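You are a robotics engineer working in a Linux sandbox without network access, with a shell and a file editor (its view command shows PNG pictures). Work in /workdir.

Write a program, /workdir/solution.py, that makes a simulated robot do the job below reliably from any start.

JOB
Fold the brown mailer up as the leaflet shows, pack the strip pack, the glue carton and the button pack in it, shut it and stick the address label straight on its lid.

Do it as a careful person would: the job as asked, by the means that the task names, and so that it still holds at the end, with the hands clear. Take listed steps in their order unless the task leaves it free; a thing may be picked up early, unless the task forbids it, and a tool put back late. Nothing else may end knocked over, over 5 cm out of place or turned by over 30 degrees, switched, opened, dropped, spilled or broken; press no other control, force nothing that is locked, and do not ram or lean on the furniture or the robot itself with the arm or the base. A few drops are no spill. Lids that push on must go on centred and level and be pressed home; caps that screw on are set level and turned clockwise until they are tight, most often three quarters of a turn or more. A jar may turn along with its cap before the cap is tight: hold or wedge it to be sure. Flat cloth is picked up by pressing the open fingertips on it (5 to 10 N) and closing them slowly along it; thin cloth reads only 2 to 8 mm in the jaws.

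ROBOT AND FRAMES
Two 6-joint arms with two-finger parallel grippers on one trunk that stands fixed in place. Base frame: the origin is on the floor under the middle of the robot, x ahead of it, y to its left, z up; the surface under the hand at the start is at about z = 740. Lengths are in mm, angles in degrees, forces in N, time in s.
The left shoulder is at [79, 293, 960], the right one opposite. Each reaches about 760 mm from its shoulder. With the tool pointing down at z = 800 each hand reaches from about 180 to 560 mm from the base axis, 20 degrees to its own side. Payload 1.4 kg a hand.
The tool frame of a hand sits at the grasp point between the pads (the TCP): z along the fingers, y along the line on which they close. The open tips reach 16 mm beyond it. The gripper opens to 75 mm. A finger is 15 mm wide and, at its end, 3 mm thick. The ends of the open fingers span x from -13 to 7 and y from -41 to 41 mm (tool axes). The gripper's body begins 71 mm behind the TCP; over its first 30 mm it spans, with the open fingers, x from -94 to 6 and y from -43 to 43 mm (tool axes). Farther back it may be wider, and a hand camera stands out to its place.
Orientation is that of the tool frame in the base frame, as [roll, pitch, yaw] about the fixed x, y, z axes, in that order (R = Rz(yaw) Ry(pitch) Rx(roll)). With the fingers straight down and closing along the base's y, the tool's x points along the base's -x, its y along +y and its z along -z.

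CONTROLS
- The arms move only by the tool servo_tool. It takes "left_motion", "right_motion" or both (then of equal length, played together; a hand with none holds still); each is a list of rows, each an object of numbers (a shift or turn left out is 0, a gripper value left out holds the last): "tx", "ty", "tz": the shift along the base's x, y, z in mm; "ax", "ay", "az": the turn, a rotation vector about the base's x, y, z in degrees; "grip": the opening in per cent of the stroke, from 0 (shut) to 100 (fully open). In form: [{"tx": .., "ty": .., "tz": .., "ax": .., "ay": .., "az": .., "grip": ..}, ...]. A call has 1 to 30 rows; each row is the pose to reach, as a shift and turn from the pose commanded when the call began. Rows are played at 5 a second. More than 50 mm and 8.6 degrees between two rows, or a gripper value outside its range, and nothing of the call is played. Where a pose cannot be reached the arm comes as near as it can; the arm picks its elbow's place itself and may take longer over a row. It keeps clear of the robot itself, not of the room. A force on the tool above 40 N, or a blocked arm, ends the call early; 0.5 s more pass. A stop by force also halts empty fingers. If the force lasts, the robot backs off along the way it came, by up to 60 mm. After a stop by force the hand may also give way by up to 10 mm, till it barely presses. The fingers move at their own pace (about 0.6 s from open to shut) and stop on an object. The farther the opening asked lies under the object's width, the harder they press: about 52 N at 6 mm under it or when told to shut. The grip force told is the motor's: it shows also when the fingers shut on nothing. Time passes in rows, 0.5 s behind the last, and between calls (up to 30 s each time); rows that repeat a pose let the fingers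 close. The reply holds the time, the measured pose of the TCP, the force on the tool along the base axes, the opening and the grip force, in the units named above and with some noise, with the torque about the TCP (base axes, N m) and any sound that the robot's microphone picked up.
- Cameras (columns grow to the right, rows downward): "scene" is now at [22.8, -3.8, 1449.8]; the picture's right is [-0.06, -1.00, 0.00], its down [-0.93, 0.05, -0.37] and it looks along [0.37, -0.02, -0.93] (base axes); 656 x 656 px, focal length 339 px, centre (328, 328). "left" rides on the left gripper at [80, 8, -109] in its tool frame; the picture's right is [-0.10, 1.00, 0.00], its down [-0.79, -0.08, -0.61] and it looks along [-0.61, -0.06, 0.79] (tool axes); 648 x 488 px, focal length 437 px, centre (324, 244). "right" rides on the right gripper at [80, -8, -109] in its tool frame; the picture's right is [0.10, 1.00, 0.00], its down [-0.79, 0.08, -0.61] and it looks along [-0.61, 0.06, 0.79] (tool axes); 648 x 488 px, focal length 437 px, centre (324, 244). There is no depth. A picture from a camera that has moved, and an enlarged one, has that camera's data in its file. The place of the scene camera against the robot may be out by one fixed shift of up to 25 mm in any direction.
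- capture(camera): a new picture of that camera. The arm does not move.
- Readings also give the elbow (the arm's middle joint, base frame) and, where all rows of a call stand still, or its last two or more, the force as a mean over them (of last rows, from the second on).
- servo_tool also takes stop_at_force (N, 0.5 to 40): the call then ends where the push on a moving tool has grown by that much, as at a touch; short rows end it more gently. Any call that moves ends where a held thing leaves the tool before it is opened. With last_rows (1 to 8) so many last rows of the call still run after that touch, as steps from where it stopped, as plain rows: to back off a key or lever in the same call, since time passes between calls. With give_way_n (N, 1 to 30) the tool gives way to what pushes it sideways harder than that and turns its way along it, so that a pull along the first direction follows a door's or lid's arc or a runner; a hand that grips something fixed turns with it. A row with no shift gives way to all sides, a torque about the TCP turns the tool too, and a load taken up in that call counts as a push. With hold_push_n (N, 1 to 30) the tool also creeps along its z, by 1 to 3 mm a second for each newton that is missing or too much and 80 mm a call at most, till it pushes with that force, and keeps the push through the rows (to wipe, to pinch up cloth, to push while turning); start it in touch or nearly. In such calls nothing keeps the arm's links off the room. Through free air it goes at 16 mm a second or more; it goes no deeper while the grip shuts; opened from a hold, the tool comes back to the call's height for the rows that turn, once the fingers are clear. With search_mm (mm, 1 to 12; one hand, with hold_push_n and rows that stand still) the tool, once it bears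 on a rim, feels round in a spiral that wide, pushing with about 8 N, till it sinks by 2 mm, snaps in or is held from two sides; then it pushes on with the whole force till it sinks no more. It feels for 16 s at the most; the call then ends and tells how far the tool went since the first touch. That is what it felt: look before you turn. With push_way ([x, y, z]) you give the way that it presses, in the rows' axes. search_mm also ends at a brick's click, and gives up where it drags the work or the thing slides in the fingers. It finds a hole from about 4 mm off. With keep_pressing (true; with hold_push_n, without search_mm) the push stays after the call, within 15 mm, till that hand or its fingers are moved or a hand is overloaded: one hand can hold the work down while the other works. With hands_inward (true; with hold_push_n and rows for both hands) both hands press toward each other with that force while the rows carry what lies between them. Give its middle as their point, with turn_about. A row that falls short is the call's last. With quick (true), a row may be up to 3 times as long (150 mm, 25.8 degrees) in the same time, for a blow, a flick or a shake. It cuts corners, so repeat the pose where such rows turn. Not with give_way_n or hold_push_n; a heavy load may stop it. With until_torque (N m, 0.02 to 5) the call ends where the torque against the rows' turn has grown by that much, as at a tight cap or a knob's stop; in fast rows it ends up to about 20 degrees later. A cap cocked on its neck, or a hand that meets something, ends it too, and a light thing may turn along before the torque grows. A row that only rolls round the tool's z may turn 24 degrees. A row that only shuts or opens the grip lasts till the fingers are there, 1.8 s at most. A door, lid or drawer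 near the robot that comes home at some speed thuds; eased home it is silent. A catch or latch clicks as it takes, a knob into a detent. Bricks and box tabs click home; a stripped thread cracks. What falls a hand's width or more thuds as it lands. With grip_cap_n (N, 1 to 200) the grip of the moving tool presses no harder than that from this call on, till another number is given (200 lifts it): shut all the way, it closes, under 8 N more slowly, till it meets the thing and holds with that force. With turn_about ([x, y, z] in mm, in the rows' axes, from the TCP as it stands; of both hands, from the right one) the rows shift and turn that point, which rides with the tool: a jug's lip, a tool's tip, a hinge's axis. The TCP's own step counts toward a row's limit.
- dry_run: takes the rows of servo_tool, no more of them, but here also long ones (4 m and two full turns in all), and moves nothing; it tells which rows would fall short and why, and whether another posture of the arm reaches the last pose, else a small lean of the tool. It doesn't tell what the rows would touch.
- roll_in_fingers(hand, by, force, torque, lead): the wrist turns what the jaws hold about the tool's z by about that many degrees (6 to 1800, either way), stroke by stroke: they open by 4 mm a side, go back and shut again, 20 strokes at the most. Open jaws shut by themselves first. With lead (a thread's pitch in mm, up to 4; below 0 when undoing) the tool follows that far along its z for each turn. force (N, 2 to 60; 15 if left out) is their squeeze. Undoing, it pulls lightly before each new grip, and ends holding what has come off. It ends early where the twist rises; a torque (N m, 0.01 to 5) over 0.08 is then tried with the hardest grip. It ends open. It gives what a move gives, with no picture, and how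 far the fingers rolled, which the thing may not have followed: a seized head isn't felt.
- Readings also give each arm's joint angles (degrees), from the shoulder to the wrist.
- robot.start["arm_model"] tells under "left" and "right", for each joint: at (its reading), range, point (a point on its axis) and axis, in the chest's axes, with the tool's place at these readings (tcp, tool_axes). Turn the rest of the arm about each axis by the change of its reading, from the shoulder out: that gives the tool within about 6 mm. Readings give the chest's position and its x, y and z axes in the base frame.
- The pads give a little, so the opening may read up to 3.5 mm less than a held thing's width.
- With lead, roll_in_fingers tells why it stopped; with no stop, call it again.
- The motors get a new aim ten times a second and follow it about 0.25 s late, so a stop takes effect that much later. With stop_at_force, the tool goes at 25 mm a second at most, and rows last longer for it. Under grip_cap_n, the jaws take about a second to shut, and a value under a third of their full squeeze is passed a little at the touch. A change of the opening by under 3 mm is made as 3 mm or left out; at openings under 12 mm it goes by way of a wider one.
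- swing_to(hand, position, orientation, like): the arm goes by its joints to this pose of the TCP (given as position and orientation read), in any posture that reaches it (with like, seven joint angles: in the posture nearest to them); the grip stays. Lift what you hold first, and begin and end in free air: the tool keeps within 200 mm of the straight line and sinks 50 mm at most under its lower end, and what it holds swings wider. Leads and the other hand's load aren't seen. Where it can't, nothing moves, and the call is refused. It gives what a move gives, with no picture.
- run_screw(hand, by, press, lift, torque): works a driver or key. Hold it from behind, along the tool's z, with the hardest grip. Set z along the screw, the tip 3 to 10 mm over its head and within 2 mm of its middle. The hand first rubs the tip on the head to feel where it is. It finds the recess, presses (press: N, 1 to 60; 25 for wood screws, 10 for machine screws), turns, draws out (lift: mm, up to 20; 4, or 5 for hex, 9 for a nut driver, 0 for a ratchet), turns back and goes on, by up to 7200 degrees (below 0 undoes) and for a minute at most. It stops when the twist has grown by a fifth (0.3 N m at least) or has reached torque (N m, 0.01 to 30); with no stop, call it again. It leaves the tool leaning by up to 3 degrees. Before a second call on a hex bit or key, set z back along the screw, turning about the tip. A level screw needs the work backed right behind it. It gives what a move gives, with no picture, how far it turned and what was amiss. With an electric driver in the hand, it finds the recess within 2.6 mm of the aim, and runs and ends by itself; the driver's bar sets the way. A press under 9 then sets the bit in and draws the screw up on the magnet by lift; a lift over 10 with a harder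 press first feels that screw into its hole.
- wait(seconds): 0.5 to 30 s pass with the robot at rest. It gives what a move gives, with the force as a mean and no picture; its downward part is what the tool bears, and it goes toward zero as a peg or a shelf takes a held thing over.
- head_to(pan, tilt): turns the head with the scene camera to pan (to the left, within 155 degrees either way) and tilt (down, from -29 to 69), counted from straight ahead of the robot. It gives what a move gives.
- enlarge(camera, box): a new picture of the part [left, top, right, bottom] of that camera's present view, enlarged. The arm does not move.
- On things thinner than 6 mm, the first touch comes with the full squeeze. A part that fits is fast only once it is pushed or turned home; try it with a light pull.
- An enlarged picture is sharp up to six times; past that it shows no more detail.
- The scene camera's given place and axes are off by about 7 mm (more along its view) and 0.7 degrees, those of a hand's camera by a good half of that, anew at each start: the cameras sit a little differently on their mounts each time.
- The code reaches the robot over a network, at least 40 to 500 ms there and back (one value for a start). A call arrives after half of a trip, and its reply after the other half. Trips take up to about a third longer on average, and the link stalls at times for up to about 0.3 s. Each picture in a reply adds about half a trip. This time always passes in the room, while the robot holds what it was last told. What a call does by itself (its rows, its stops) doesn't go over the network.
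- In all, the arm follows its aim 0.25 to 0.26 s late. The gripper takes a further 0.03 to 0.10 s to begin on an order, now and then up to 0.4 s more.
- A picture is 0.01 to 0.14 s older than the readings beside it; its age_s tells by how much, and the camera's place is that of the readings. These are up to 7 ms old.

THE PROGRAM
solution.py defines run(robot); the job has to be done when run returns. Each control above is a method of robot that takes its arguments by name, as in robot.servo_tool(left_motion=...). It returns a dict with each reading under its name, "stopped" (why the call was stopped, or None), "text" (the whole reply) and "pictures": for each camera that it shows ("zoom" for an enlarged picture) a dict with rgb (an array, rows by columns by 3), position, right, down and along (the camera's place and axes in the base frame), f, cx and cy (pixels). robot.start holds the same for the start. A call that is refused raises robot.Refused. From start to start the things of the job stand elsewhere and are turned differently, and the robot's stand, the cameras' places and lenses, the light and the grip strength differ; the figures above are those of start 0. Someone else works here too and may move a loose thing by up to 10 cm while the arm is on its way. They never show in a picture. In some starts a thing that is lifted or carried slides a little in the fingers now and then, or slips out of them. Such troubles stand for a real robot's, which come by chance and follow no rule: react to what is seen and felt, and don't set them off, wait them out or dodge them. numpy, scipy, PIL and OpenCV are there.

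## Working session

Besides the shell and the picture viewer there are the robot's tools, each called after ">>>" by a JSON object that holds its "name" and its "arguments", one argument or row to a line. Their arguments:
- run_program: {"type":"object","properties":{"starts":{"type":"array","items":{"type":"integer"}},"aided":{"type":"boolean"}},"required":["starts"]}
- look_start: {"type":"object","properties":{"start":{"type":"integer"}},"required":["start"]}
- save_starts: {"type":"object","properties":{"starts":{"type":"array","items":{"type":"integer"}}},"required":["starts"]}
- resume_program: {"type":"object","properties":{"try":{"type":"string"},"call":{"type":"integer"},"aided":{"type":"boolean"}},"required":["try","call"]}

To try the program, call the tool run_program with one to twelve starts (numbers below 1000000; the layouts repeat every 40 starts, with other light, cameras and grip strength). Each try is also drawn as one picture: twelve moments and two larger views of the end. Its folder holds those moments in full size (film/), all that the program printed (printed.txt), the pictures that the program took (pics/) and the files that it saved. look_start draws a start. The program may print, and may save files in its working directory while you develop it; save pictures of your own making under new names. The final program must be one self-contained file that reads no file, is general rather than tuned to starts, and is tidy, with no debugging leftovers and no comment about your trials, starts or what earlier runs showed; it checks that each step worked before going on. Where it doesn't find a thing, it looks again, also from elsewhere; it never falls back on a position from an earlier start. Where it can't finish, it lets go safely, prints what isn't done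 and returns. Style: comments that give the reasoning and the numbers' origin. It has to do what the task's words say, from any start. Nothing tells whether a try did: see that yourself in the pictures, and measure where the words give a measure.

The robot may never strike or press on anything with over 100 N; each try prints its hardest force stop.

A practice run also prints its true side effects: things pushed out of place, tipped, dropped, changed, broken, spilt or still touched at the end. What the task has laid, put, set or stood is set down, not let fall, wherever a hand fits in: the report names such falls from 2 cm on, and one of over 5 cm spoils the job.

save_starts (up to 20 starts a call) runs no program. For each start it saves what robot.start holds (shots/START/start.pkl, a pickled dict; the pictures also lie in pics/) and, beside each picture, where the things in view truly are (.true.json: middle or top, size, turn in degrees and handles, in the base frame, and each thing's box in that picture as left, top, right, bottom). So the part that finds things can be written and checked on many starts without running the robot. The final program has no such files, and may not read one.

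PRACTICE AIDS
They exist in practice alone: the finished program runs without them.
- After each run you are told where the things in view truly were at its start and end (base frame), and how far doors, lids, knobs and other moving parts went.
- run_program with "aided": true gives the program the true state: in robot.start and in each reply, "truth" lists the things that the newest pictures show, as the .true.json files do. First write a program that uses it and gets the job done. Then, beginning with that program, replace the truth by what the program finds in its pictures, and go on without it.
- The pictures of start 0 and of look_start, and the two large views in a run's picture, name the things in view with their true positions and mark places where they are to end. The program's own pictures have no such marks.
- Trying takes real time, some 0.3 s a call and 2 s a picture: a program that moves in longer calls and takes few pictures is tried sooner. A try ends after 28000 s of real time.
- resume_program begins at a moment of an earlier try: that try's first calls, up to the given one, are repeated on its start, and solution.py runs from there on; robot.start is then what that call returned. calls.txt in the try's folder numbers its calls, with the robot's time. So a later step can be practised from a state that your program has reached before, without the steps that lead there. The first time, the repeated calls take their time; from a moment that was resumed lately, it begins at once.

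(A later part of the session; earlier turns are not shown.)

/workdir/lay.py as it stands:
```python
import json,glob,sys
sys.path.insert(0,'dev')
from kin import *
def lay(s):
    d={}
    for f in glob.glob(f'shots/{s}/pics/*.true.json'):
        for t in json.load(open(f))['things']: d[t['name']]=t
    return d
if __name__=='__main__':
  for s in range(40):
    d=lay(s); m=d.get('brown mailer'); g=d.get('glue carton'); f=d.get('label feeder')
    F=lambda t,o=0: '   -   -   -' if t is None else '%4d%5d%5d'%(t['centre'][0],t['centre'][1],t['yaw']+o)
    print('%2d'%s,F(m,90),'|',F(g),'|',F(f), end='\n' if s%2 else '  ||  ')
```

```bash
cd /workdir; cat src/e_fold.py
```

```text
# ---------------------------------------------------------------- folding

TO_ROBOT, OUTWARD = (-1, 0, 0), (0, 1, 0)


def lean(sideways, forward=0):
    """Direction of a left hand's fingers that lean inward and away from the robot."""
    return np.array([sin(forward) * cos(sideways), -sin(sideways), -cos(forward) * cos(sideways)])


def pad(point, fingers, camera, gap, push):
    """Tool pose with the end of that finger at `point` whose inner face looks along `push`."""
    across = tool((0, 0, 0), fingers, camera)[:3, 1]
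    return tool(point, fingers, camera, (2, -np.sign(across @ push) * gap / 2, TIP))


def ramp(x, *knots):
    """Piecewise linear in x through the (x, y) knots."""
    return np.interp(x, *zip(*knots))


class Folder(Rig):

    def on_box(self, side, pose):
        return self.box @ mirrored(side, pose)

    def stroke(self, side, poses, gap=None, force=(0, 0, 0)):
        """Follow poses and forces that are written for the left hand in the mailer's frame."""
        force = np.array(force) * [1, side, 1] @ self.box[:3, :3].T
        self.follow(side, [self.on_box(side, pose) for pose in poses], gap, force)

    def push(self, side, poses, ways, load, most, gap=None, extra=(0, 0, 0), rows=4):
        """A stroke against a crease. The arm is so soft that a newton holds it back by up to 8 mm,
        so the load along `ways` is learnt from the lag every few rows and made up for."""
        arm, ways = self.arms[side], np.array(ways, float)
        extra, gaps = np.broadcast_to(extra, ways.shape), np.broadcast_to(gap, len(ways))
        for part in np.array_split(np.arange(len(poses)), np.ceil(len(poses) / rows)):
            self.stroke(side, [poses[k] for k in part], gaps[part], load * ways[part] + extra[part])
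            way = self.box[:3, :3] @ (ways[part[-1]] * [1, side, 1])
            lag = (carry(arm.pose(), (0, 0, TIP)) - carry(self.actual(side), (0, 0, TIP))) @ way
            load = np.clip(load + 0.8 * lag / arm.give(way), 0, most); tell(self,'load %.1f'%load,side)
        return load

    def slide(self, side, goal, step=5, gap=None, force=(0, 0, 0)):
        force = np.array(force) * [1, side, 1] @ self.box[:3, :3].T
        self.line(side, self.on_box(side, goal), step, gap, force)

    def reach(self, side, goal, gap):
        self.travel(side, self.on_box(side, goal), gap)

    def hold(self, side, u, v, fingers, camera=TO_ROBOT, force=20, gap=0, above=25):
        """Press the card on the table with the fingertips."""
        spot = tool((u, v, CARD), fingers, camera)
        self.reach(side, raised(spot, above), gap)
        self.slide(side, spot, 8)
        self.stay(side, force=(0, 0, -force))

    def let_go(self, side):
        self.stay(side, rows=1)
        self.line(side, raised(self.arms[side].pose(), 30), 10)

    def rub_front(self, side, v, hinge, push, lift, angle, aim=0, tilt=8, follow=0):
        """Rub the blank's front edge up with a finger's pad, round the crease at u = hinge."""
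        radius, gap = hinge + 139, 60

        def at(a, out=0, up=0):
            point = (hinge - radius * cos(a) - out, v, radius * sin(a) + up)
            return pad(point, lean(0.5 * a, tilt - follow * a), OUTWARD, gap, (1, 0, 0))

        self.reach(side, at(0, 10, 25), gap)
        self.slide(side, at(0, 8), 6)
        self.stay(side, force=(0, 0, -2), rows=1)
        self.stroke(side, [at(0, 0, -1)] * 3, force=[(push * k / 3, 0, -2) for k in (1, 2, 3)]); tell(self,'push',side,(2,35,16))
        arc = span(0, angle, 250 / radius)[1:]
        for part in np.array_split(arc, 3):
            along, across = np.c_[cos(part), 0 * part - aim, -sin(part)], np.c_[sin(part), 0 * part, cos(part)]
            self.stroke(side, [at(a) for a in part],
                        force=push * along + lift * np.minimum(part / 12, 1)[:, None] * across); tell(self,'up %d'%part[-1],side,(2,35,16))
        return at

    def crease_back(self, s):
        self.hold(-s, 108, 35, lean(30, 10), (-0.3, 1, 0), 25); tell(self,'hold',-s)
        at = self.rub_front(s, 55, FLOOR_U, 9, 1.5, 48, 0.2, follow=0.6)
        back = span(48, 20, 3)
        self.stroke(s, [at(a) for a in back], force=[(3 * cos(a), 0, -3 * sin(a)) for a in back]); tell(self,'eased')
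        self.slide(s, at(20, 15), 8); tell(self,'off')
        self.let_go(-s); tell(self,'free')

    def raise_lid(self, s):
        """Slip one finger under a wing and roll the hand with the lid until the wall is past upright."""
        def fork(a, out=0, drop=0, gap=60, tip=0):
            slope = ramp(a + tip, (13, 25), (50, 15), (90, 5), (120, 0), (140, -15))
            t = ramp(a + tip, (20, 10), (90, -28))
            fingers = (sin(t) * cos(slope), -cos(t) * cos(slope), -sin(slope))
            grip = pad((205, 112, -drop), fingers, TO_ROBOT, gap, (0, 0, 1))
            return crease('front', -tip) @ crease('back', a) @ backed(grip, out)

        def behind(a, out=0, drop=0):
            point = carry(crease('back', a), (160, 85 + out, -drop))
            return tool(point, lean(ramp(a, (100, 55), (150, 25)), 4), TO_ROBOT, (7, 0, TIP))

        self.hold(-s, -84, 0, lean(10, 8), (-0.3, 1, 0), 27, above=60); tell(self,'hold',-s)
        self.angles['back'] = 13
        self.reach(s, fork(13, 80, 27), 60)
        self.slide(s, fork(13, 0, 27), 8); tell(self,'under',s)
        arc = span(0, 52, 2.5)
        for part in np.array_split(arc, 2):
            self.stroke(s, [fork(13 + min(a, 12), tip=a) for a in part], force=[(-sin(a), 0, cos(a)) for a in part]); tell(self,'tip',s)
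        self.stroke(s, [fork(13 + max(a - 30, 0) / 2, tip=a, drop=max(0, 20 - a)) for a in span(52, 10, 3)]); tell(self,'down',s)
        self.let_go(-s); tell(self,'free',s)
        self.slide(s, fork(13, 0, 27), 8); tell(self,'under',s)
        self.hold(-s, -35, 0, lean(10, 15), (-0.3, 1, 0), 27, above=60); tell(self,'hold',-s)
        arc = span(13, 98, 4)
        self.stroke(s, [fork(a) for a in arc], force=[(-1.5 * sin(a), 0, 1.5 * cos(a)) for a in arc]); tell(self,'up',s)
        gaps = [48, 36, 24, 12, 0, 0]
        self.stroke(s, [fork(98, gap=max(gap, CARD)) for gap in gaps], gaps); tell(self,'pinched %.1f'%self.reading['left_finger_gap'],s)
        self.angles['back'] = 98
        self.let_go(-s); tell(self,'free',s)
        self.reach(-s, behind(140, 110, 30), 0)
        for part in np.array_split(span(98, 140, 3), 3):
            self.stroke(s, [fork(a, gap=CARD) for a in part], force=(0, 0, -3)); tell(self,'up %d'%part[-1],s)
        self.angles['back'] = 135
        self.slide(-s, behind(140, 0, 30), 12)
        self.slide(-s, behind(140), 6, force=(0, 0, -3)); tell(self,'taken',-s)
        self.stay(s, gap=30, rows=3); tell(self,'opened',s)
        self.slide(s, fork(140, 75, 13, 30), 12); tell(self,'out',s)
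        for part in np.array_split(span(140, 176, 4), 2):
            self.stroke(-s, [behind(a) for a in part], force=(0, 0, -3)); tell(self,'up %d'%part[-1],-s)
        self.stay(-s, force=(0, 0, -8), rows=10); tell(self,'flat',-s)
        for part in np.array_split(span(172, 78, 5), 3):
            self.stroke(-s, [behind(a) for a in part]); tell(self,'up %d'%part[-1],-s)
        self.slide(-s, behind(78, 85), 15); tell(self,'out')
        self.angles['back'] = 90

    def drag(self, goal, spots):
        """Slide the mailer to a new pose under the fingertips of both hands."""
        sides, press = (LEFT, RIGHT), 10
        for side in sides:
            self.hold(side, *spots[side], lean(5, 10), (-0.3, 1, 0), press)
        grips = [inv(self.box) @ self.arms[side].pose() for side in sides]
        # The card follows only some 78 % of the fingers' way.
        count = rows_needed(self.box, goal, 8, 2.5)
        way = [blend(self.box, goal, share) for share in np.linspace(0, 1.28, count + 2)[1:]]
        forces = [0.45 * press * unit((way[-1] @ grip - self.box @ grip)[:3, 3]) - (0, 0, press)
                  for grip in grips]
        self.play(sides, [self.arms[side].solve([pose @ grip for pose in way])[0]
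                          for side, grip in zip(sides, grips)], force=np.array(forces)[:, None])
        self.box = goal
        self.play(sides, [self.arms[side].solve([raised(way[-1] @ grip, z) for z in (0, 10, 20, 30)])[0]
                          for side, grip in zip(sides, grips)])

    def fold_front(self, s):
        self.hold(-s, 18, 57, lean(26, 10), (0.1, 1, 0), 24); tell(self,'hold',-s); snap(self)

        def push(a, out=0):
            radius = 58
            point = carry(crease('front', a), (-FLOOR_U - radius, 55, 0))
            if a < 70:      # the wall's edge lies against the pad, 15 mm over its end
                point[::2] = -FLOOR_U - 73 * cos(a) - out, max(3, 73 * sin(a) - 14)
            return pad(point, lean(ramp(a, (30, 10), (110, 38)), ramp(a, (50, 8), (110, 20))), OUTWARD, 30, (1, 0, 0))
        self.reach(s, raised(push(12, 12), 30), 30)
        self.slide(s, push(12, 12), 6)
        arc = span(12, 76, 4)
        load = self.push(s, [push(a) for a in arc], [(sin(max(a, 70)), 0, cos(max(a, 70))) for a in arc], 1.5, 7)
        truth_look(self,False)
        arc = np.r_[span(80, 156, 4), [156] * 4]
        self.push(s, [push(a) for a in arc], [(sin(a + 8), 0, cos(a + 8)) for a in arc], load, 11)
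        self.stroke(s, [push(a) for a in span(150, 72, 6)]); tell(self,'back',s)
        self.line(s, raised(self.arms[s].pose(), 40)); self.angles['front'] = 88
        self.let_go(-s); tell(self,'free')

    def fold_ear(self, s, wall):
        name, end = (wall + ' ear', LEFT), 1 if wall == 'back' else -1
        self.hold(-s, -25, 40, lean(15, 16), TO_ROBOT, 20); snap(self); tell(self,'hold',-s)
        standing = crease(wall, self.angles[wall])

        def way(e):
            return (standing @ crease(name, e))[:3, 2]

        def behind(e, out=0):
            point = carry(standing @ crease(name, e), (end * (FLOOR_U + 28), 150, -5 - out))
            if wall == 'back':
                fingers = lean(ramp(e, (0, 45), (90, 30), (150, 12)), ramp(e, (20, 10), (90, 24), (150, 38)))
                camera = (-1, -ramp(e, (0, 0.2), (70, 1.2), (140, 3)), 0)
            else:
                fingers = lean(ramp(e, (0, 5), (90, 18)), 12)
                camera = (-1, -ramp(e, (0, 2.6), (90, 2), (150, 1.2)), 0)
            return tool(point, fingers, camera)

        first = self.angles.get((name[0], s), 0) - 4
        self.reach(s, backed(behind(first, 22 if wall == 'back' else 14), 60), 0); tell(self,'before',s)
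        self.slide(s, behind(first, 22 if wall == 'back' else 14), 10); tell(self,'behind %d'%first,s)
        self.slide(s, behind(first), 10)
        arc = np.r_[span(first, 162, 8), [162] * 3]
        self.push(s, [behind(e) for e in arc], [way(e) for e in arc], 0.8, 3.5)
        self.stroke(s, [behind(e) for e in span(150, 66, 10)]); tell(self,'back',s)
        self.angles[name[0], s] = 85
        self.slide(s, backed(behind(66, 5), 70), 14); tell(self,'out',s)

    def straighten(self, s, wall):
        """Folding the ears has drawn the wall outward: push it upright, where the ears stop it."""
        def behind(a, out=0):
            if wall == 'front':
                point = carry(crease(wall, a), (-FLOOR_U - 52, 75, -5 - out))
                return tool(point, lean(15, 12), (-0.7, -1, 0))
            point = carry(crease(wall, a), (FLOOR_U + 100, 115, -5 - out))
            return tool(point, lean(68, 14), (-1, 0, 0))

        first = self.angles[wall] - 5
        self.reach(s, backed(behind(first, 15), 60), 0); tell(self,'before',s)
        self.slide(s, behind(first, 15), 10)
        arc = np.r_[span(first, 100, 6), [100] * 2]
        self.push(s, [behind(a) for a in arc], [crease(wall, a)[:3, 2] for a in arc], 1, 3)
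        self.slide(s, behind(75, 8), 8); tell(self,'back',s)
        self.slide(s, backed(behind(75, 12), 70), 14); tell(self,'out',s)

    def lift_chain(self, s, u=0):
        hinge, radius, gap = 183, 77.5, 40

        def at(a, out=0, up=0):
            point = (u, hinge + radius * cos(a) + out, radius * sin(a) + up + ramp(a, (0, 0), (20, 3), (45, -3), (70, -6)))
            return pad(point, lean(ramp(a, (0, 8), (40, -10)), ramp(a, (0, 8), (70, 20))), TO_ROBOT, gap, (0, -1, 0))

        self.reach(s, at(0, 10, 25), gap)
        self.slide(s, at(0, 8), 6)
        self.stay(s, force=(0, 0, -2), rows=1)
        self.stroke(s, [at(0, 0, -1)] * 3, force=[(0, -1.7 * k, -2) for k in (1, 2, 3)]); tell(self,'push',s)
        for part in np.array_split(span(0, 69, 3)[1:], 4):
            self.stroke(s, [at(a) for a in part],
                        force=[ramp(a, (12, 5), (28, 3.8), (69, 3.2)) * np.array([0, -cos(a), -sin(a)])
                               + 2.2 * min(a / 30, 1) * np.array([0, -sin(a), cos(a)]) for a in part]); tell(self,'up %d'%part[-1],s)
        back = span(66, 24, 6)
        self.stroke(s, [at(a) for a in back], force=[(0, -1.5 * cos(a), -1.5 * sin(a)) for a in back])
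        self.slide(s, at(24, 14), 8); tell(self,'off',s)

    def raise_side(self, s, u=0):
        def carrying(a, gap=60, out=0):
            point = (u, 181.3 + 79 * cos(a) + out, 79 * sin(a))
            depth = min(ramp(a, (25, 22), (85, 26)), point[2] - 3)
            pose = pad(point, lean(ramp(a, (30, 15), (85, 5)), ramp(a, (15, 10), (70, 20))), TO_ROBOT, gap, (0, -1, 0))
            return backed(pose, -depth)

        first = self.angles['top', s] + self.angles['inner', s]
        self.slide(s, carrying(first, 60, 14), 8, 60); tell(self,'beside',s)
        self.slide(s, carrying(first), 6)
        arc = span(first, 85, 4.5)
        self.push(s, [carrying(a) for a in arc], [(0, -sin(a), cos(a)) for a in arc], 1, 4,
                  extra=[ramp(a, (30, 2), (70, 0)) * np.array([0, -cos(a), -sin(a)]) for a in arc])
        gaps = [48, 36, 24, 12, 0, 0]
        self.stroke(s, [carrying(85, max(gap, CARD)) for gap in gaps], gaps, (0, -2, 0)); tell(self,'pinched %.1f'%self.reading[self.arms[s].name+'_finger_gap'],s)

        def pinch(outer, top):
            return crease(('outer', LEFT), outer) @ crease(('top', LEFT), top - 85) @ carrying(85, CARD)

        for part in np.array_split(span(0, 94, 5)[1:], 3):
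            self.stroke(s, [pinch(o, 85 - 0.84 * o) for o in part], force=[(0, -2.5 * sin(o), 2.5 * cos(o)) for o in part]); tell(self,'outer %d'%part[-1],s)
        self.stroke(s, [pinch(o, 85 - o) for o in span(80, 50, 6)]); tell(self,'eased',s)
        self.stay(s, gap=30, rows=3); tell(self,'open',s)
        self.slide(s, backed(pinch(50, 35), 45), 14); tell(self,'off',s)

    def roll(self, s):
        arm = self.arms[s]

        def at(v, z, gap, forward, sideways=0):
            point = (ramp(forward, (22, -5), (44, 22)), v, z)
            return pad(point, lean(sideways, forward), TO_ROBOT, gap, (0, 1, 0))

        # v and z of the inner fingertip, gap, forward and sideways lean, force along v and z
        way = np.array([(195, 88, 30, 22, 20, 0, 0), (160, 92, 55, 22, 20, -1, 0),
                        (122, 100, 75, 22, 15, -2, -1), (90, 103, 75, 22, 5, -1.5, -2),
                        (62, 90, 75, 22, 0, -1.5, -3), (48, 66, 75, 22, 0, -1.5, -3),
                        (50, 42, 72, 22, 0, -1, -3), (63, 25, 52, 22, 0, -1, -3),
                        (80, 14, 30, 22, 0, 0, -2), (101, 11, 9, 22, 0, 0, -2)])
        self.reach(s, raised(at(*way[0, :5]), 50), 30)
        self.slide(s, at(*way[0, :5]), 10); tell(self,'beside',s)
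        rows = np.vstack([np.linspace(a, b, 5)[1:] for a, b in zip(way, way[1:])])
        for part in np.array_split(rows, 3):
            self.stroke(s, [at(*row[:5]) for row in part], np.where(part[:, 2] < 15, 0, part[:, 2]),
                        np.c_[0 * part[:, 0], part[:, 5:]]); tell(self,'v%d'%part[-1,0],s)
        heard = self.clicks
        self.squeeze(s, 200); tell(self,'gap %.1f'%self.reading[arm.name+'_finger_gap'],s)
        self.squeeze(s, 7)
        for force in (8, 14, 20):
            self.stay(s, force=(0, 0, -force), rows=3); tell(self,'f%d'%force,s)
        self.stay(s, rows=1)
        self.stay(s, gap=30, rows=2); tell(self,'open',s)
        self.slide(s, backed(at(90, 11, 30, 22), 100), 14); tell(self,'out',s)

    def take_wall(self, s, forward=22, u=-5):
        grip = tool((u, 105, 45), lean(0, forward), TO_ROBOT)
        self.reach(s, raised(backed(grip, 20), 35), 34)
        self.slide(s, grip, 12)
        self.squeeze(s, 200); tell(self,'gripped %.1f'%self.reading[self.arms[s].name+'_finger_gap'],s)

    def shift(self, s, goal):
        """Slide the mailer by the wall that this hand holds, and hold it down at the goal."""
        grip = inv(self.box) @ self.arms[s].pose()
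        self.box = goal
        self.line(s, goal @ grip, 12); tell(self,'shifted',s)
        self.stay(s, force=(0, 0, -18)); tell(self,'held',s)

    def leave_wall(self, s):
        self.stay(s, rows=1)
        self.stay(s, gap=34, rows=2)
        self.line(s, raised(backed(self.arms[s].pose(), 20), 35), 14)

    def lid_frame(self, angle=None):
        return crease('back', self.angles['back']) @ crease('lid', self.angles.get('lid', 0) if angle is None else angle)

    def fold_tuck(self, s, slant=55, camera=-1, first=15):
        def pinch(angle):
            grip = tool((300, 50, CARD / 2), (-sin(slant), -cos(slant), 0), (camera, 0, 0))
            return self.lid_frame() @ crease('tuck', angle) @ grip

        # The wrist cannot point straight down so high up: the hand comes already tilted.
        start = frame(pinch(0)[:3, 3], pinch(first)[:3, :3])
        self.reach(s, backed(start, 60), 50)
        self.slide(s, start, 12)
        self.stroke(s, [blend(start, pinch(first), k / 5) for k in range(1, 6)], [40, 28, 16, 0, 0])
        self.squeeze(s, 200, 2); tell(self,'pinched %.1f'%self.reading[self.arms[s].name+'_finger_gap'],s)
        for part in np.array_split(span(first, 84, 5)[1:], 2):
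            self.stroke(s, [pinch(t) for t in part], force=(2.5, 0, 0)); tell(self,'t%d'%part[-1],s)
        self.stroke(s, [pinch(t) for t in span(78, 42, 7)]); tell(self,'eased',s)
        self.angles['tuck'] = 42
        self.stay(s, gap=36, rows=2)
        self.slide(s, backed(pinch(42), 60), 14); tell(self,'off',s)

    def fold_wing(self, s, slant=18, camera=-1):
        lid = self.lid_frame()

        def at(v, ahead, gap):
            return lid @ pad((203, v, CARD + ahead), (-sin(slant), -cos(slant), 0), (camera, 0, 0), gap, (0, 0, -1))

        def swung(e):
            return at(97.6 + 50 * cos(e) + 3 * sin(e), 50 * sin(e) - ramp(e, (0, 8), (90, 0)), gap(e))

        def gap(e):
            return ramp(e, (20, 10), (85, 75), (120, 70), (135, 48))

        self.reach(s, backed(at(148, -22, 10), 55), 10)
        self.slide(s, at(148, -22, 10), 12); tell(self,'behind',s)
        arc = span(0, 135, 7)
        ways = [lid[:3, :3] @ (0, -sin(e), cos(e)) for e in arc]
        self.push(s, [swung(e) for e in arc], ways, 1.5, 5, [gap(e) for e in arc])
        gaps = [40, 31, 22, 14, 6]
        self.stroke(s, [at(v, g - 6, g) for v, g in zip((64, 62, 61, 60, 60), gaps)], gaps[:-1] + [0], (0, -1.5, 0))
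        self.squeeze(s, 200); tell(self,'gap %.1f'%self.reading[self.arms[s].name+'_finger_gap'],s)
        self.stay(s, rows=10)
        self.stroke(s, [at(v, n, g) for v, n, g in ((62, 20, 34), (68, 42, 60), (82, 54, 72), (105, 54, 72))], [34, 60, 72, 72]); tell(self,'opened',s)
        self.angles['wing', s] = 95
        self.slide(s, backed(at(110, 54, 72), 40), 14); tell(self,'off',s)

    def shut(self, s, v=25):
        def front_tip(lid, tuck, forward, gap):
            point = carry(self.lid_frame(lid) @ crease('tuck', tuck), (269.1 + 43, v, 0))
            return pad(point, lean(12, forward), OUTWARD, gap, (1, 0, 0))

        def rear_tip(lid, forward, gap):
            return pad(carry(self.lid_frame(lid), (269.1 - 26, v, 0)), lean(12, forward), OUTWARD, gap, (-1, 0, 0))

        lid, tuck = self.angles.get('lid', 0), self.angles['tuck']
        # Lid's and flap's angles, the hand's lean, the gap, the push along u and z.
        way = np.array([(lid, tuck, 20, 68, 0, -1), (9, 65, 16, 68, 0.4, -2.8), (13, 88, 10, 64, 1.6, -4.5),
                        (17, 114, 5, 54, 1.6, -4.5), (22, 114, 5, 39, 1.2, -4), (42, 114, 25, 39, 0.8, -2.5),
                        (65, 114, 46, 39, 0.8, -2)])
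        self.reach(s, raised(front_tip(*way[0, :4]), 35), way[0, 3])
        self.slide(s, front_tip(*way[0, :4]), 8)
        for a, b in zip(way, way[1:]):
            rows = np.linspace(a, b, 7)[1:]
            self.stroke(s, [front_tip(*row[:4]) for row in rows], rows[:, 3], np.insert(rows[:, 4:], 1, 0, 1)); tell(self,'lid %d %d'%tuple(b[:2]),s)
        rows = np.linspace((66, 46, 39), (70, 12, 66), 8)[1:]
        self.stroke(s, [rear_tip(*row) for row in rows], rows[:, 2], (0.5, 0, -3)); tell(self,'opened',s)
        self.stroke(s, [rear_tip(a, 12, 66) for a in span(73, 90, 3)], force=(0, 0, -4)); tell(self,'down',s)
        for f in (6,10): self.stay(s, force=(0, 0, -f), rows=4); tell(self,'pressed',s)
        self.stay(s, rows=1)
        self.line(s, raised(self.arms[s].pose(), 50), 10); tell(self,'off',s)
```

```bash
cd /workdir; cat src/x_dev.py; cat mk.sh; cat dry.py; cat smoke.py; ls dev; cat scan.py
```

```text
# ================= development hooks (not part of the final program)
import pickle, os, re
JOB=[None]
np.set_printoptions(precision=1,suppress=True,linewidth=200)
PAR36={1:np.array([[0.065, 0.147, 0.899, -2.134, -0.046, 0.711], [0.0, 0.037, -0.141, 0.491, 0.371, -0.122], [-7.065, -0.327, -1.522, 0.269, -0.996, -0.007]]),-1:np.array([[0.434, -1.282, 1.656, 4.505, 1.618, -2.029], [0.0, 0.075, -0.082, 0.601, 0.841, 0.019], [22.886, 4.805, -7.865, -0.238, -0.792, 0.048]])}
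TN={'front wall':'front','back wall':'back','lid':'lid','tuck flap':'tuck'}
for _s,_n in ((1,'left'),(-1,'right')):
    for _a,_b in (('front ear','front ear'),('back ear','back ear'),('lid wing','wing'),('outer wall','outer'),('wall top','top'),('inner wall','inner')): TN[_n+' '+_a]=(_b,_s)
def short(k): return k if isinstance(k,str) else 'LR'[k[1]<0]+''.join(w[:1 if ' ' in k[0] else 3] for w in k[0].split())
def truth_state(truth):
    d={t['name'].replace('brown mailer','').strip():t for t in truth or []}; ang={TN[k]:t['now'] for k,t in d.items() if k in TN}
    A=[];B=[]
    if '' in d: A.append((0,0)); B.append(d['']['centre'][:2])
    for k,t in d.items():
        if k in TN and PANELS[TN[k]][0]=='floor': A.append(PANELS[TN[k]][1]); B.append(t['pivot'][:2])
    if len(A)<2: return None,ang,d
    A=np.array(A,float)@[1,1j]; B=np.array(B,float)@[1,1j]; r=np.sum((B-B.mean())*np.conj(A-A.mean())); r/=abs(r); c=B.mean()-r*A.mean()
    return flat(c.real,c.imag,np.degrees(np.angle(r))),ang,d
def tell(job,label='',side=None,off=(2,0,16)):
    JOB[0]=job
    if type(job.robot).__name__=='Fake': return
    M,ang,d=truth_state(job.reading.get('truth')); last=job.__dict__.setdefault('told',{}); s=''
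    if side: s=str(job.box[:3,:3].T@(carry(job.actual(side),off)-carry(job.arms[side].pose(),off)))
    if M is not None:
        p=np.r_[M[:2,3],yaw_of(M),d.get('',{}).get('tilt',0)]
        if np.abs(p-last.get('p',1e3)).max()>1: s+=' box'+str(p); last['p']=p
    job.angles.update(ang)
    for k,a in ang.items():
        if abs(a-last.get(k,0))>1.5: s+=' %s=%.0f'%(short(k),a); last[k]=a
    print('%.0f'%job.reading['t'],label,s)
def truth_look(job,snap=True):
    if type(job.robot).__name__=='Fake': return
    if snap: job.reading=dict(job.reading,truth=job.robot.capture(camera='scene')['truth'])
    M,ang,d=truth_state(job.reading['truth']); job.angles.update(ang)
    if M is not None: job.box=M
    if 'brown mailer' not in str(job.reading['truth']): print('no truth')
def snap(job,name='snap',camera='scene'):
    if type(job.robot).__name__=='Fake': return
    r=job.robot.capture(camera=camera); job.reading=dict(job.reading,truth=r.get('truth')); p=r['pictures'][camera]
    pickle.dump((p,job.reading,job.box,job.angles),open('%s_%d.pkl'%(name,job.reading['t']),'wb'))
def checkpoint(job,name):
    if type(job.robot).__name__=='Fake': print('--',name); return
    JOB[0]=job; st={k:v for k,v in job.__dict__.items() if k not in('robot','reading')}
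    pickle.dump(st,open('cp_%s.pkl'%name,'wb')); print('== cp',name,job.reading['t'])
def restore(cls,robot,run,name):
    job=cls.__new__(cls); job.__dict__.update(pickle.load(open(f'/workdir/runs/{run}/cp_{name}.pkl','rb'))); job.robot=robot; job.reading=robot.start; JOB[0]=job; return job
STATES={}
def keep(job):
    JOB[0]=job
    if 't' in job.reading: STATES[job.reading['t']]=pickle.dumps({k:v for k,v in job.__dict__.items() if k not in('robot','reading')})
def _play(self,*a,_p=Rig.play,**k):
    "play" in self.__dict__ or keep(self)
    try: return _p(self,*a,**k)
    finally:
        "play" in self.__dict__ or keep(self)
Rig.play=_play
def _send(self,goals,_s=Rig.send,**k):
    try: return _s(self,goals,**k)
    finally:
        for l in self.reading.get('text','').split('\n'):
            if re.search('sound|heard|click|thud|left the tool',l): print('  !!',self.reading['t'],l[:70])
Rig.send=_send
def back(robot,run,t=None,cls=None):
    import glob
    S=pickle.load(open(glob.glob('/workdir/runs/%s*/states.pkl'%run)[0],'rb')); t=robot.start['t'] if type(robot).__name__!='Fake' else t or max(S)
    k=max(x for x in S if x<t+.2); assert t-k<2.5,(k,t)
    cls=cls or Folder; job=cls.__new__(cls); job.__dict__.update(pickle.loads(S[k])); job.robot=robot; job.reading=robot.start; job.told={}; JOB[0]=job; return job
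import sys as _sys
for _c in [v for v in list(globals().values()) if isinstance(v,type) and v.__module__==__name__]:
    _c.__module__='sol'
_m=type(_sys)('sol'); _m.__dict__.update(globals()); _sys.modules['sol']=_m
def run(robot):
    import traceback
    try: trial(robot)
    except Exception as e:
        print('FAILED',repr(e),[f.lineno for f in traceback.extract_tb(e.__traceback__)][1:])
        if 'stopped' in repr(e): print(JOB[0].reading['stopped'],[l for l in JOB[0].reading['text'].split('\n') if not re.match(r'(left|right)_(pos|ori|ft|el|gr|fin)|chest|head|t:',l)])
    if JOB[0]: keep(JOB[0])
    pickle.dump(STATES,open('states.pkl','wb'))
def thing(job,name):
    for t in job.reading.get('truth') or []:
        if t['name']==name: return t
def told(job,name):
    t=thing(job,name); print('   ',name,t and (t['centre'],t['size'],t['yaw'],t.get('tilt'),t.get('foot_top_z')))
def zoom(job,point,half=45):
    if type(job.robot).__name__=='Fake': return
    p=job.__dict__.get('scene') or job.robot.capture(camera='scene')['pictures']['scene']; job.scene={k:v for k,v in p.items() if k!='rgb'}
    c=np.array([p['right'],p['down'],p['along']])@(np.array(point)-p['position']); u,v=c[:2]/c[2]*p['f']+[p['cx'],p['cy']]
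    job.reading=dict(job.reading,truth=job.robot.enlarge(camera='scene',box=[int(u-half),int(v-half),int(u+half),int(v+half)]).get('truth'))
cd /workdir; cat src/[a-w]_*.py src/x_dev.py dev/$1.py > solution.py
import os,sys; os.chdir('/workdir')
exec(open('solution.py').read())
keep=lambda job:None
class Fake:
    fake=1
    def __init__(s): s.start=pickle.load(open('shots/36/start.pkl','rb'))
    def servo_tool(s,**k): return dict(s.start,truth=[],stopped=None,text='')
    def wait(s,**k): return s.start
def watch(job,limit=8):
    job.actual=lambda s:job.arms[s].pose()
    play=job.play; log=[]
    for arm in job.arms.values():
        def order(q,f,arm=arm,o=arm.order):
            p=o(q,f); log.append(arm.ordered); return p
        arm.order=order
    def where(): return ([0]+[f.lineno for f in __import__('traceback').extract_stack() if f.name not in('follow','line','slide','stroke','<module>','hold','let_go','where','play2','stay','travel','reach','park')])[-1]
    def play2(side,q,gap=None,force=(0,0,0),miss=None):
        if not np.isscalar(side): return play(side,q,gap,force)
        q=np.array(q); A=job.arms[side]; B=job.arms[-side]; g=A.gap if gap is None else np.max(gap); del log[:]
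        play(side,q,gap,force); c=np.array(log)
        r=job.room(side,q,g); aim=B.aim; B.aim=B.ordered; rc=job.room(side,c,g); B.aim=aim
        r['ARM']=rc['arm']; r['PLATE']=rc['plate']; L=A.limits; m=np.minimum(c-L[0],L[1]-c)
        w={short(k):'%d@%d'%(v.min(),v.argmin()) for k,v in r.items() if v.min()<{'ARM':30,'PLATE':25,'arm':12,'plate':15,'table':-3}.get(k,limit if k in SHOW else 0) and k not in HIDE}
        bad=miss is not None and miss.max()>2
        if bad or m.min()<1.5 or w: print(where(),'LR'[side<0],len(q),'MISS %.0f@%d'%(miss.max(),miss.argmax()) if bad else '','J%d=%.0f@%d'%(m.min(0).argmin()+1,m.min(),m.min(1).argmin()) if m.min()<1.5 else '',w)
    def follow(side,poses,gap=None,force=(0,0,0)):
        q,miss=job.arms[side].solve(poses); play2(side,q,gap,force,miss)
    job.follow=follow; job.play=play2
SHOW=[]; HIDE=[]
def draw(job,size=330):
    out=[]; M=job.box; balls=[(a.balls(a.aim,a.gap)[0][0],a.balls(a.aim,a.gap)[1]) for a in job.arms.values()]
    for ax,sg in (((1,0),(-1,-1)),((0,2),(1,-1)),((1,2),(-1,-1))):
        im=np.full((size,size,3),255,'u1'); c=M[:3,3]+[20,0,150]; k=size/560
        pr=lambda P:((np.asarray(P)-c)[...,ax]*sg*k+size/2)
        for col,(C,r) in zip([(200,60,60),(60,60,200)],balls):
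            for p,rr in zip(pr(C),r): cv2.circle(im,tuple((p*8).astype(int).tolist()),int(rr*k*8),col,1,cv2.LINE_AA,3)
        for n,F in panel_frames(M,job.angles).items():
            P=PANELS[n][3]; cv2.polylines(im,[(pr(carry(F,np.c_[P,np.full(len(P),1.4)]))*8).astype('i4')],True,(0,110,0),1,cv2.LINE_AA,3)
        out.append(im)
    return np.hstack(out)
def fake(x=365,y=-1,psi=6.8,cls=None):
    job=(cls or Folder)(Fake()); job.box=flat(x,y,psi); watch(job); job.park(1,-1); return job

def near(job,side,limit=25,**angles):
    a={TNI.get(k,k):v for k,v in angles.items()}; A=job.arms[side]
    return {short(k):int(v[0]) for k,v in job.room(side,[A.aim],A.gap,a).items() if v[0]<limit and k not in('table','floor')}
TNI={short(k):k for k in PANELS}
Fake.enlarge=Fake.capture=Fake.head_to=lambda s,**k: s.start
exec(open('/workdir/dry.py').read())
SHOW+=sys.argv[1:]
_restore=restore
def restore(cls,robot,run,name):
    job=_restore(cls,robot,run,name); watch(job); return job
_back=back
def back(*a,**k):
    job=_back(*a,**k); watch(job); return job
def Folder2(r,F=Folder):
    job=F(r); job.box=flat(365,-1,6.8); watch(job); return job
if not re.search(r'restore\(|back\(robot',open('solution.py').read().split('def trial')[-1]): Folder=Folder2
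trial(Fake())
bot0.py
bot1.py
bot2.py
e1.py
e10.py
e11.py
e12.py
e2.py
e3.py
e4.py
e5.py
e6.py
e7.py
e8.py
e9.py
f1.py
f2.py
kin.py
model.py
par36.py
# scan(step, angles): margins of a step over box poses
exec(open('/workdir/dry.py').read())
DONE={'front':88,'back':88}
for s_ in (1,-1): DONE.update({('front ear',s_):90,('back ear',s_):90,('outer',s_):90,('top',s_):81,('inner',s_):99})
def record(step,angles,cls=None):
    job=(cls or Folder)(Fake()); job.box=np.eye(4); job.angles=dict(angles); rec=[]; cur={}
    for s in (1,-1): job.arms[s].pose=lambda s=s:cur[s]
    job.actual=lambda s:cur[s]
    def follow(side,poses,gap=None,force=(0,0,0)):
        if gap is not None and np.ravel(gap)[0] is not None: job.arms[side].gap=np.max(gap)
        for p in list(poses)[::-2][::-1]: rec.append((side,p,job.arms[side].gap,cur.get(-side),job.arms[-side].gap,dict(job.angles)))
        cur[side]=poses[-1]
    job.follow=follow; job.travel=lambda side,goal,gap:follow(side,[goal],gap); job.stay=job.squeeze=lambda *a,**k:None
    step(job); return rec
J=Folder(Fake())
def margins(rec,box,watch=()):
    out={}
    for s in (1,-1):
        R=[r for r in rec if r[0]==s]
        if not R: continue
        A=J.arms[s]; q,miss=A.solve([box@r[1] for r in R]); out['miss']=max(out.get('miss',0),miss.max())
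        m=np.minimum(q-A.limits[0],A.limits[1]-q).min(0); out['J'+'LR'[s<0]]='%d:%d'%(m.argmin()+1,m.min()); out['lim']=min(out.get('lim',99),m.min())
        B=J.arms[-s]; o=R[-1][3]; B.aim=B.solve([box@o if o is not None else J.parked(-s)])[0][0]; B.gap=R[-1][4]; J.box=box; J.angles=R[len(R)//2][5]
        for k,v in J.room(s,q,max(r[2] for r in R)).items():
            if k in('arm','plate','table') or k in watch: out[short(k)]=min(out.get(short(k),999),v.min())
    return out
def scan(rec,xs,ys,ps,watch=()):
    for p in ps:
        print('psi',p,' y:',list(ys))
        for x in xs:
            row=[]
            for y in ys:
                o=margins(rec,flat(x,y,p),watch); c={k:v for k,v in o.items() if k not in('miss','lim','JL','JR','table')}; k=min(c,key=c.get)
                row.append('%-14s'%('x'+str(o.get('JL',''))+' '+str(o.get('JR','')) if o['miss']>2 else '%d %s%d'%(o['lim'],k[:4],c[k])))
            print(x,*row)
```

```bash
cd /workdir; cat fit0.py; echo ------; cat fit2.py; echo -----; cat dev/f1.py; echo ----; cat dev/f2.py; python3 lay.py; cat film.py side.py over.py; ls runs | tail -20
```

```text
import sys; sys.path.insert(0,'dev')
from kin import *
import cv2
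from scipy.optimize import least_squares
from scipy.ndimage import map_coordinates
np.set_printoptions(precision=1,suppress=True,linewidth=200)
HALF=[(-128,0),(-129.5,5.5),(-133.5,9.5),(-139,11),(-139,105),(-137.5,105),(-134.5,142),(-121.5,166),(-73,166),(-69.5,163),(-68,163),(-68,181.3),(-64.2,181.3),(-61.3,258),(61.3,258),(64.2,181.3),(68,181.3),(68,163),(69.5,163),(73,166),(121.5,166),(134.5,142),(137.5,105),(139.6,105),(139.6,97.6),(142,97.6),(143.5,108),(148,119),(157,131),(172,145),(195,161.5),(240,161.5),(263,97.6),(269.1,97.6),(269.1,93),(315,93),(326,90),(334,82),(336.5,71),(336.5,0)]
def outline(H=HALF):
    H=np.array(H,float); return np.vstack([H,(H[1:-1]*[1,-1])[::-1]])
SL=[np.array([(a*21.5,b*99.2),(a*49,b*99.2),(a*49,b*103.6),(a*21.5,b*103.6)]) for a in(1,-1) for b in (1,-1)]
def samples(poly,hole=False,step=4):
    P=[];N=[];I=[]
    area=np.sum(poly[:,0]*np.roll(poly[:,1],-1)-poly[:,1]*np.roll(poly[:,0],-1))
    for i,(a,b) in enumerate(zip(poly,np.roll(poly,-1,0))):
        L=np.linalg.norm(b-a)
        if L<4.2: continue
        d=(b-a)/L; n=np.array([d[1],-d[0]])*np.sign(area)*(-1 if hole else 1); k=max(1,int(L/step))
        for t in (np.arange(k)+.5)/k: P.append(a+t*(b-a)); N.append(n); I.append((i,t))
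    return np.array(P),np.array(N),np.array(I)
def brown(rgb):
    x=cv2.GaussianBlur(rgb.astype('f'),(0,0),.7); return x[...,0]-x[...,2]+.15*x[...,0]
def proj(C,p,P):
    X=(P-C[:3,3])@C[:3,:3]; return X[:,:2]/np.maximum(X[:,2:],1)*p['f']+[p['cx'],p['cy']],X[:,2]
def pert(C,x): return C@T(x[:3],rv(x[3:]))
ALL=[samples(outline())]+[samples(s,True) for s in SL]
P2=np.vstack([a[0] for a in ALL]); N2=np.vstack([a[1] for a in ALL])
P3=np.c_[P2,np.full(len(P2),2.8)]; N3=np.c_[N2,np.zeros(len(P2))]
def fit(p,C,ranges=(45,30,20,12,6,4,3)):
    B=brown(p['rgb']); H,W=B.shape; C0=C; x=np.zeros(6)
    for r in ranges:
        C=pert(C0,x); uv,z=proj(C,p,P3); t=proj(C,p,P3+np.cross(N3,[0,0,1]))[0]-uv; n=np.c_[t[:,1],-t[:,0]]; n/=np.linalg.norm(n,axis=1)[:,None]+1e-9
        n*=np.sign(np.sum(n*(proj(C,p,P3+N3)[0]-uv),1))[:,None]
        ok=(z>40)&(uv[:,0]>3)&(uv[:,0]<W-3)&(uv[:,1]>3)&(uv[:,1]<H-3)
        if 'mask' in p: ok&=~p['mask'][np.clip(uv[:,1].astype(int),0,H-1),np.clip(uv[:,0].astype(int),0,W-1)]
        s=np.arange(-r,r+.1,.5); Q=uv[:,None]+s[None,:,None]*n[:,None]-.5
        V=map_coordinates(B,[Q[...,1],Q[...,0]],order=1,mode='nearest'); G=V[:,:-2]-V[:,2:]
        if 'mask' in p: G=G*(map_coordinates(p['mask'].astype('f'),[Q[:,1:-1,1],Q[:,1:-1,0]],order=0,mode='nearest')<.5)
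        k=np.clip(np.argmax(np.minimum(G,25)*(1-.3*np.abs(s[1:-1])/r)+G*.01,1),1,G.shape[1]-2); i=np.arange(len(k))
        for _ in range(3): k=np.clip(k+(G[i,k+1]>G[i,k])*1-(G[i,k-1]>G[i,k])*1,1,G.shape[1]-2)
        g=G[i,k]; d=s[1:-1][k]+.5*np.clip((G[i,k-1]-G[i,k+1])/(2*(G[i,k-1]-2*g+G[i,k+1])-1e-6),-1,1)
        ok&=g>8; tgt=uv+d[:,None]*n
        if ok.sum()<30: return None
        f=lambda x: np.r_[np.sum((proj(pert(C0,x),p,P3[ok])[0]-tgt[ok])*n[ok],1),x*np.array([.1]*3+[.3]*3)*r/10]
        o=least_squares(f,x,loss='cauchy',f_scale=r/5); x=o.x
    res=f(x)[:-6]; J=o.jac[:-6]
    return dict(C=pert(C0,x),res=res,ok=ok,tgt=tgt,n=n,inl=np.mean(abs(res)<1),cov=np.linalg.inv(J.T@J+1e-6*np.eye(6)))
if __name__=='__main__':
    D=pickle.load(open(sys.argv[1]+'/log.pkl','rb')); M=T([365,-1,740],Rz(7))
    out=[]
    for h in SIDES:
      for op in (0,1):
        L=[l for l in D['log'] if l['cam']==h and (l['read'][h+'_finger_gap']>30)==op]
        mx=np.max([brown(l['pic']['rgb']) for l in L],0); m=cv2.dilate((mx<35).astype('u1'),np.ones((7,7)))>0
        m[:165]=0; m[400:]=1
        for l in L: l['pic']['mask']=m
    for k,l in enumerate(D['log']):
        C0=inv(M)@camT(l['pic']); best=None
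        for d in ([0,0,0],[3,0,0],[-3,0,0],[0,3,0],[0,-3,0]):
            o=fit(l['pic'],pert(C0,np.r_[0,0,0,d]))
            if o and (best is None or o['inl']*o['ok'].sum()>best['inl']*best['ok'].sum()): best=o
        l['fit']=o=best
        if o: print(k,l['cam'],o['ok'].sum(),round(o['inl'],2),o['C'][:3,3]-C0[:3,3],rvec(o['C'][:3,:3]@C0[:3,:3].T),np.sqrt(np.diag(o['cov'])).max().round(1))
    pickle.dump(D,open('v/cal36.pkl','wb'))
------
from fit0 import *
np.set_printoptions(precision=2,suppress=True,linewidth=200)
D=pickle.load(open('v/cal36.pkl','rb')); 
ch={h:Chain(D['start']['arm_model'][h]) for h in SIDES}
L=[l for l in D['log'] if l['fit'] and l['cam'] in SIDES]
def grav(c,q):
    # gravity torques (Nm) with rough link masses
    M,P,A=c.fk(q,True); pts=[(1,1.2,(P[1]+P[2])/2),(2,.9,(P[2]+P[3])/2),(3,.45,P[4]),(4,.4,P[5]),(5,.75,M[:3,:3]@[-35,0,-100]+M[:3,3])]
    t=np.zeros(6)
    for j,m,x in pts:
        for i in range(j+1): t[i]+=np.cross((x-P[i])/1000,[0,0,-9.81*m])@A[i]
    return t
for l in L:
    h=l['cam'];r=l['read']; l['q']=q=np.array(r[h+'_joint angles'])[J6]; l['M']=T(r[h+'_position'],eul(r[h+'_orientation'])); l['F']=ch[h].fk(q); l['g']=grav(ch[h],q)
    l['Cr']=camT(l['pic']); l['TC']=inv(l['M'])@l['Cr']
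    J=ch[h].jac(q)[1]; l['tau']=J[:3].T@r[h+'_force']*180/np.pi/1000+J[3:].T@r[h+'_ft_torque']
    l['W']=np.linalg.cholesky(np.linalg.inv(l['fit']['cov']+np.diag([.3]*3+[.01]*3))).T
for h in SIDES: print(h,np.mean([l['TC'] for l in L if l['cam']==h],0)[:3].round(4).tolist(),np.std([l['TC'][:3,3] for l in L if l['cam']==h],0))
TC={h:[l['TC'] for l in L if l['cam']==h][3] for h in SIDES}
def model(x,use,show=False):
    Mm=T([365+x[0],-1+x[1],740+x[2]],Rz(6.8+x[3])); res=[];E=[]
    for l in L:
        h=l['cam']; y=x[4+36*SIDES.index(h):][:36].reshape(6,6)*np.array(use)[:,None]
        dq=y[0]+y[2]*l['g']+y[3]*np.tanh(l['g']/.1)+y[4]*np.tanh(l['tau']/[.5,.5,.5,.1,.1,.1])
        B=T([60,300*(1 if h=='left' else -1),920]); Bx=B@T(y[5,:3],rv(y[5,3:]))@inv(B)
        Tt=Bx@ch[h].fk(l['q']+dq)@inv(l['F'])@l['M']
        C=inv(Mm)@pert(Tt@TC[h],y[1]); d=inv(l['fit']['C'])@C; e=np.r_[d[:3,3],rvec(d[:3,:3])]
        res.append(l['W']@e); tip=inv(TC[h])@[0,0,16,1]; E.append(np.r_[(C@tip-l['fit']['C']@tip)[:3],e[3:]])
    if show: return np.array(E)
    sig=np.r_[.3,.3,.1,.1,np.tile(np.r_[[3]*6,[3]*3,[.5]*3,[.5]*6,[1]*6,[1]*6,[5]*3,[1]*3],2)]
    return np.r_[np.concatenate(res),x/sig]
good=np.array([np.sqrt(np.diag(l['fit']['cov'])).max()<1.6 for l in L])


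def gn(f,x,it=3):
    for _ in range(it):
        r=f(x); J=np.array([(f(x+1e-3*e)-r)/1e-3 for e in np.eye(len(x))]).T; x=x-np.linalg.lstsq(J,r,rcond=None)[0]
    return x,.5*np.sum(f(x)**2)
for use in ([1,1,0,0,0,1],[1,1,1,0,0,0],[1,1,1,0,0,1],[1,1,1,1,0,1],[1,1,1,1,1,1]):
    x,c=gn(lambda x:model(x,use),np.zeros(76),2); E=model(x,use,True)
    print(use,'cost',round(c),'rms',np.sqrt(np.mean(E[good]**2,0)),x[:4])
    if use[2]: print(np.hstack([x[4:40].reshape(6,6),x[40:].reshape(6,6)])[np.array(use)>0])
x,c=gn(lambda x:model(x,[1,1,1,0,0,1]),np.zeros(76),2)
pickle.dump({h:x[4+36*i:][:36].reshape(6,6)[[0,1,2,5]] for i,h in enumerate(SIDES)},open('v/par36.pkl','wb'))
-----
def trial(robot):
    job=back(robot,'063'); s=-1; lam=48; truth_look(job)
    lab=job.box@flat(1,-20,40,74)
    def at(a,up=0):
        r=81+5*a/55
        return lab@tool((50-r*cos(a),0,r*sin(a)+up),lean(0,lam),(0,1,0))
    job.travel(s,at(55,30),None or 0); tell(job,'above',s); snap(job,'a','right'); told(job,'address label')
    job.line(s,at(55),5); tell(job,'touch',s); told(job,'address label')
    job.follow(s,[at(a) for a in span(55,30,4)]); tell(job,'30',s); snap(job,'b','right'); told(job,'address label')
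    job.follow(s,[at(a) for a in span(30,7,4)]); tell(job,'7',s); snap(job,'c','right'); told(job,'address label')
    job.stay(s,gap=12,rows=3); tell(job,'open',s); snap(job,'d','right'); told(job,'address label')
    job.line(s,lab@frame((-30,0,4))@inv(lab)@at(7),4); tell(job,'out',s); snap(job,'e','right'); told(job,'address label')
    zoom(job,lab[:3,3])
----
def trial(robot):
    job=restore(Folder,robot,'026_start36','start'); s=1
    for gap,press,l,step,dx,dy in ((0,12,lean(0),10,-25,0),(0,12,lean(0),2.5,25,0),(0,12,lean(0,-12),10,0,12),(0,12,lean(12,0),10,0,-12)):
        print('--',gap,press,step)
        job.hold(s,0,0,l,(-1,0.5,0),press,gap)
        b0=job.box; grip=inv(b0)@job.arms[s].pose(); cur=b0; h0=carry(job.actual(s),(2,0,16)); m0=truth_state(job.reading['truth'])[0][:3,3]
        for k in range(1,5):
            goal=b0@flat(dx*k,dy*k,0,0); n=rows_needed(cur,goal,step,2.5); way=(goal[:3,3]-cur[:3,3]); way/=max(1,norm(way))
            job.follow(s,[blend(cur,goal,(k+1)/n)@grip for k in range(n)],force=way*.4*press+[0,0,-press]); cur=goal
            h=carry(job.actual(s),(2,0,16)); m=truth_state(job.reading['truth'])[0][:3,3]; print(h-h0,(m-m0)[:2])
        job.let_go(s); truth_look(job,False)
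 0  429 -120  -13 |  505  335  -36 |  463 -451  -96  ||   1  455  -73  -81 |  606  297  127 |  441 -507 -107
 2  448  100  -80 |  368  445   11 |  402 -356  -85  ||   3  364  138  -23 |  484  472   79 |    -   -   -
 4  318  147    4 |  585  443   94 |    -   -   -  ||   5  323   39    1 |  401  442   14 |    -   -   -
 6  314  -32  -26 |  437  376 -160 |    -   -   -  ||   7  317    0  -16 |  617  340  -53 |    -   -   -
 8  343  -75    2 |  404  369  122 |    -   -   -  ||   9  381   70   -3 |  568  505  -18 |  493 -286  -66
10  304  -31  -30 |  424  349  119 |    -   -   -  ||  11  383  -22   11 |  456  385  -32 |  457 -403  -83
12  317  111   13 |  564  506  109 |    -   -   -  ||  13  408   42   16 |  438  406   59 |    -   -   -
14  325  203  -19 |  544  539  -29 |    -   -   -  ||  15  333   54   -9 |  605  324  -63 |    -   -   -
16  405  161  -12 |  662  498    5 |  492 -264  -77  ||  17  402    5  -18 |  621  377   -2 |    -   -   -
18  401   38  -85 |  600  336  118 |    -   -   -  ||  19  367   18   19 |  611  413  134 |  396 -359  -81
20  341   57   31 |  593  433 -104 |    -   -   -  ||  21  340   14    5 |  584  378  -83 |    -   -   -
22  411  -56  -12 |  624  310  -21 |    -   -   -  ||  23  341  -64    8 |  617  332  158 |    -   -   -
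24  413  212   -2 |  648  549   14 |    -   -   -  ||  25  358  -11   20 |  521  343   20 |  455 -463  -75
26  402  -27    8 |  443  433  -48 |  480 -359  -56  ||  27  329  -50   16 |  519  390  128 |    -   -   -
28  346   84   18 |  387  511  -54 |    -   -   -  ||  29  366   72  -17 |  484  472  142 |  456 -291  -97
30  302  -17  -16 |  589  327 -103 |    -   -   -  ||  31  373  -41    6 |  490  441  125 |    -   -   -
32  417  -39   31 |  475  337  -98 |    -   -   -  ||  33  343   22  -10 |  477  483  113 |    -   -   -
34  305  181   -2 |  522  520  -13 |    -   -   -  ||  35  391   54  -14 |  448  474  128 |  506 -314  -85
36  365   -1    7 |  542  343  -90 |  406 -338  -82  ||  37  417  116    0 |  643  444  179 |    -   -   -
38  421  -47    7 |  685  271  -39 |    -   -   -  ||  39  330  -62   15 |  577  266   86 |    -   -   -
import sys,glob
from PIL import Image
run=sorted(glob.glob('runs/%s*'%sys.argv[1]))[-1]; fs=sorted(glob.glob(run+'/film/*')); idx=[int(a) for a in sys.argv[2:]] or range(len(fs))
ims=[Image.open(fs[i]).convert('RGB').crop((210,50,430,270)).resize((330,330),Image.LANCZOS) for i in idx]
n=min(4,len(ims)); W=Image.new('RGB',(330*n,330*((len(ims)+n-1)//n)))
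for k,i in enumerate(ims): W.paste(i,(k%n*330,k//n*330))
W.save('v/m.png'); print([fs[i].split('/')[-1] for i in idx])
import sys
from PIL import Image
out=sys.argv[1]; n=int(sys.argv[2]); sc=float(sys.argv[3]); ims=[Image.open(f).convert('RGB') for f in sys.argv[4:]]
ims=[i.resize((int(i.width*sc),int(i.height*sc)),Image.LANCZOS) for i in ims]
w=max(i.width for i in ims);h=max(i.height for i in ims)
W=Image.new('RGB',(w*n,h*((len(ims)+n-1)//n)))
for k,i in enumerate(ims): W.paste(i,(k%n*w,k//n*h))
W.save(out)
# over.py RUN file.pkl [l t r b] [scale]: picture with model overlay
exec(open('/workdir/dry.py').read()); import glob
run=sorted(glob.glob('runs/%s*'%sys.argv[1]))[-1]; f=sorted(glob.glob(run+'/*'+sys.argv[2]+'*.pkl'))[0]
p,rd,box,ang=pickle.load(open(f,'rb')); job=Folder(Fake())
for s in (1,-1): job.arms[s].error=PAR36[s]
b=[int(a) for a in sys.argv[3:7]] or [0,0,650,650]; k=float(sys.argv[7]) if len(sys.argv)>7 else 1
im=cv2.resize(p['rgb'][b[1]:b[3],b[0]:b[2],::-1],None,fx=k,fy=k,interpolation=cv2.INTER_CUBIC); raw=im.copy()
R=np.array([p['right'],p['down'],p['along']]); C=np.array(p['position'])
def pr(P):
    c=(P-C)@R.T; return (c[...,:2]/c[...,2:]*p['f']+[p['cx'],p['cy']]-b[:2])*k,p['f']*k/c[...,2]
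for s,A in job.arms.items():
    c,r=A.balls(A.joints(rd),rd[A.name+'_finger_gap']); uv,sc=pr(c[0])
    for q,rr in zip(uv,r*sc):
        if 0<rr<2000 and abs(q).max()<1e4: cv2.circle(im,tuple(q.astype(int).tolist()),int(rr),(0,255,255),1)
for n,F in panel_frames(box,ang).items():
    P=PANELS[n][3]; cv2.polylines(im,[pr(carry(F,np.c_[P,np.full(len(P),1.4)]))[0].astype('i4')],True,(0,255,0),1)
cv2.imwrite('v/m.png',np.hstack([raw,im]))
046_start36
047_start36
048_start36
049_start36
050_start36
051_start36
052_start36
053_start36
054_start36
055_start36
056_start36
057_start36
058_start36
059_start36
060_start36
061_start36
062_start36
063_start36
064_start36
065_start36
```

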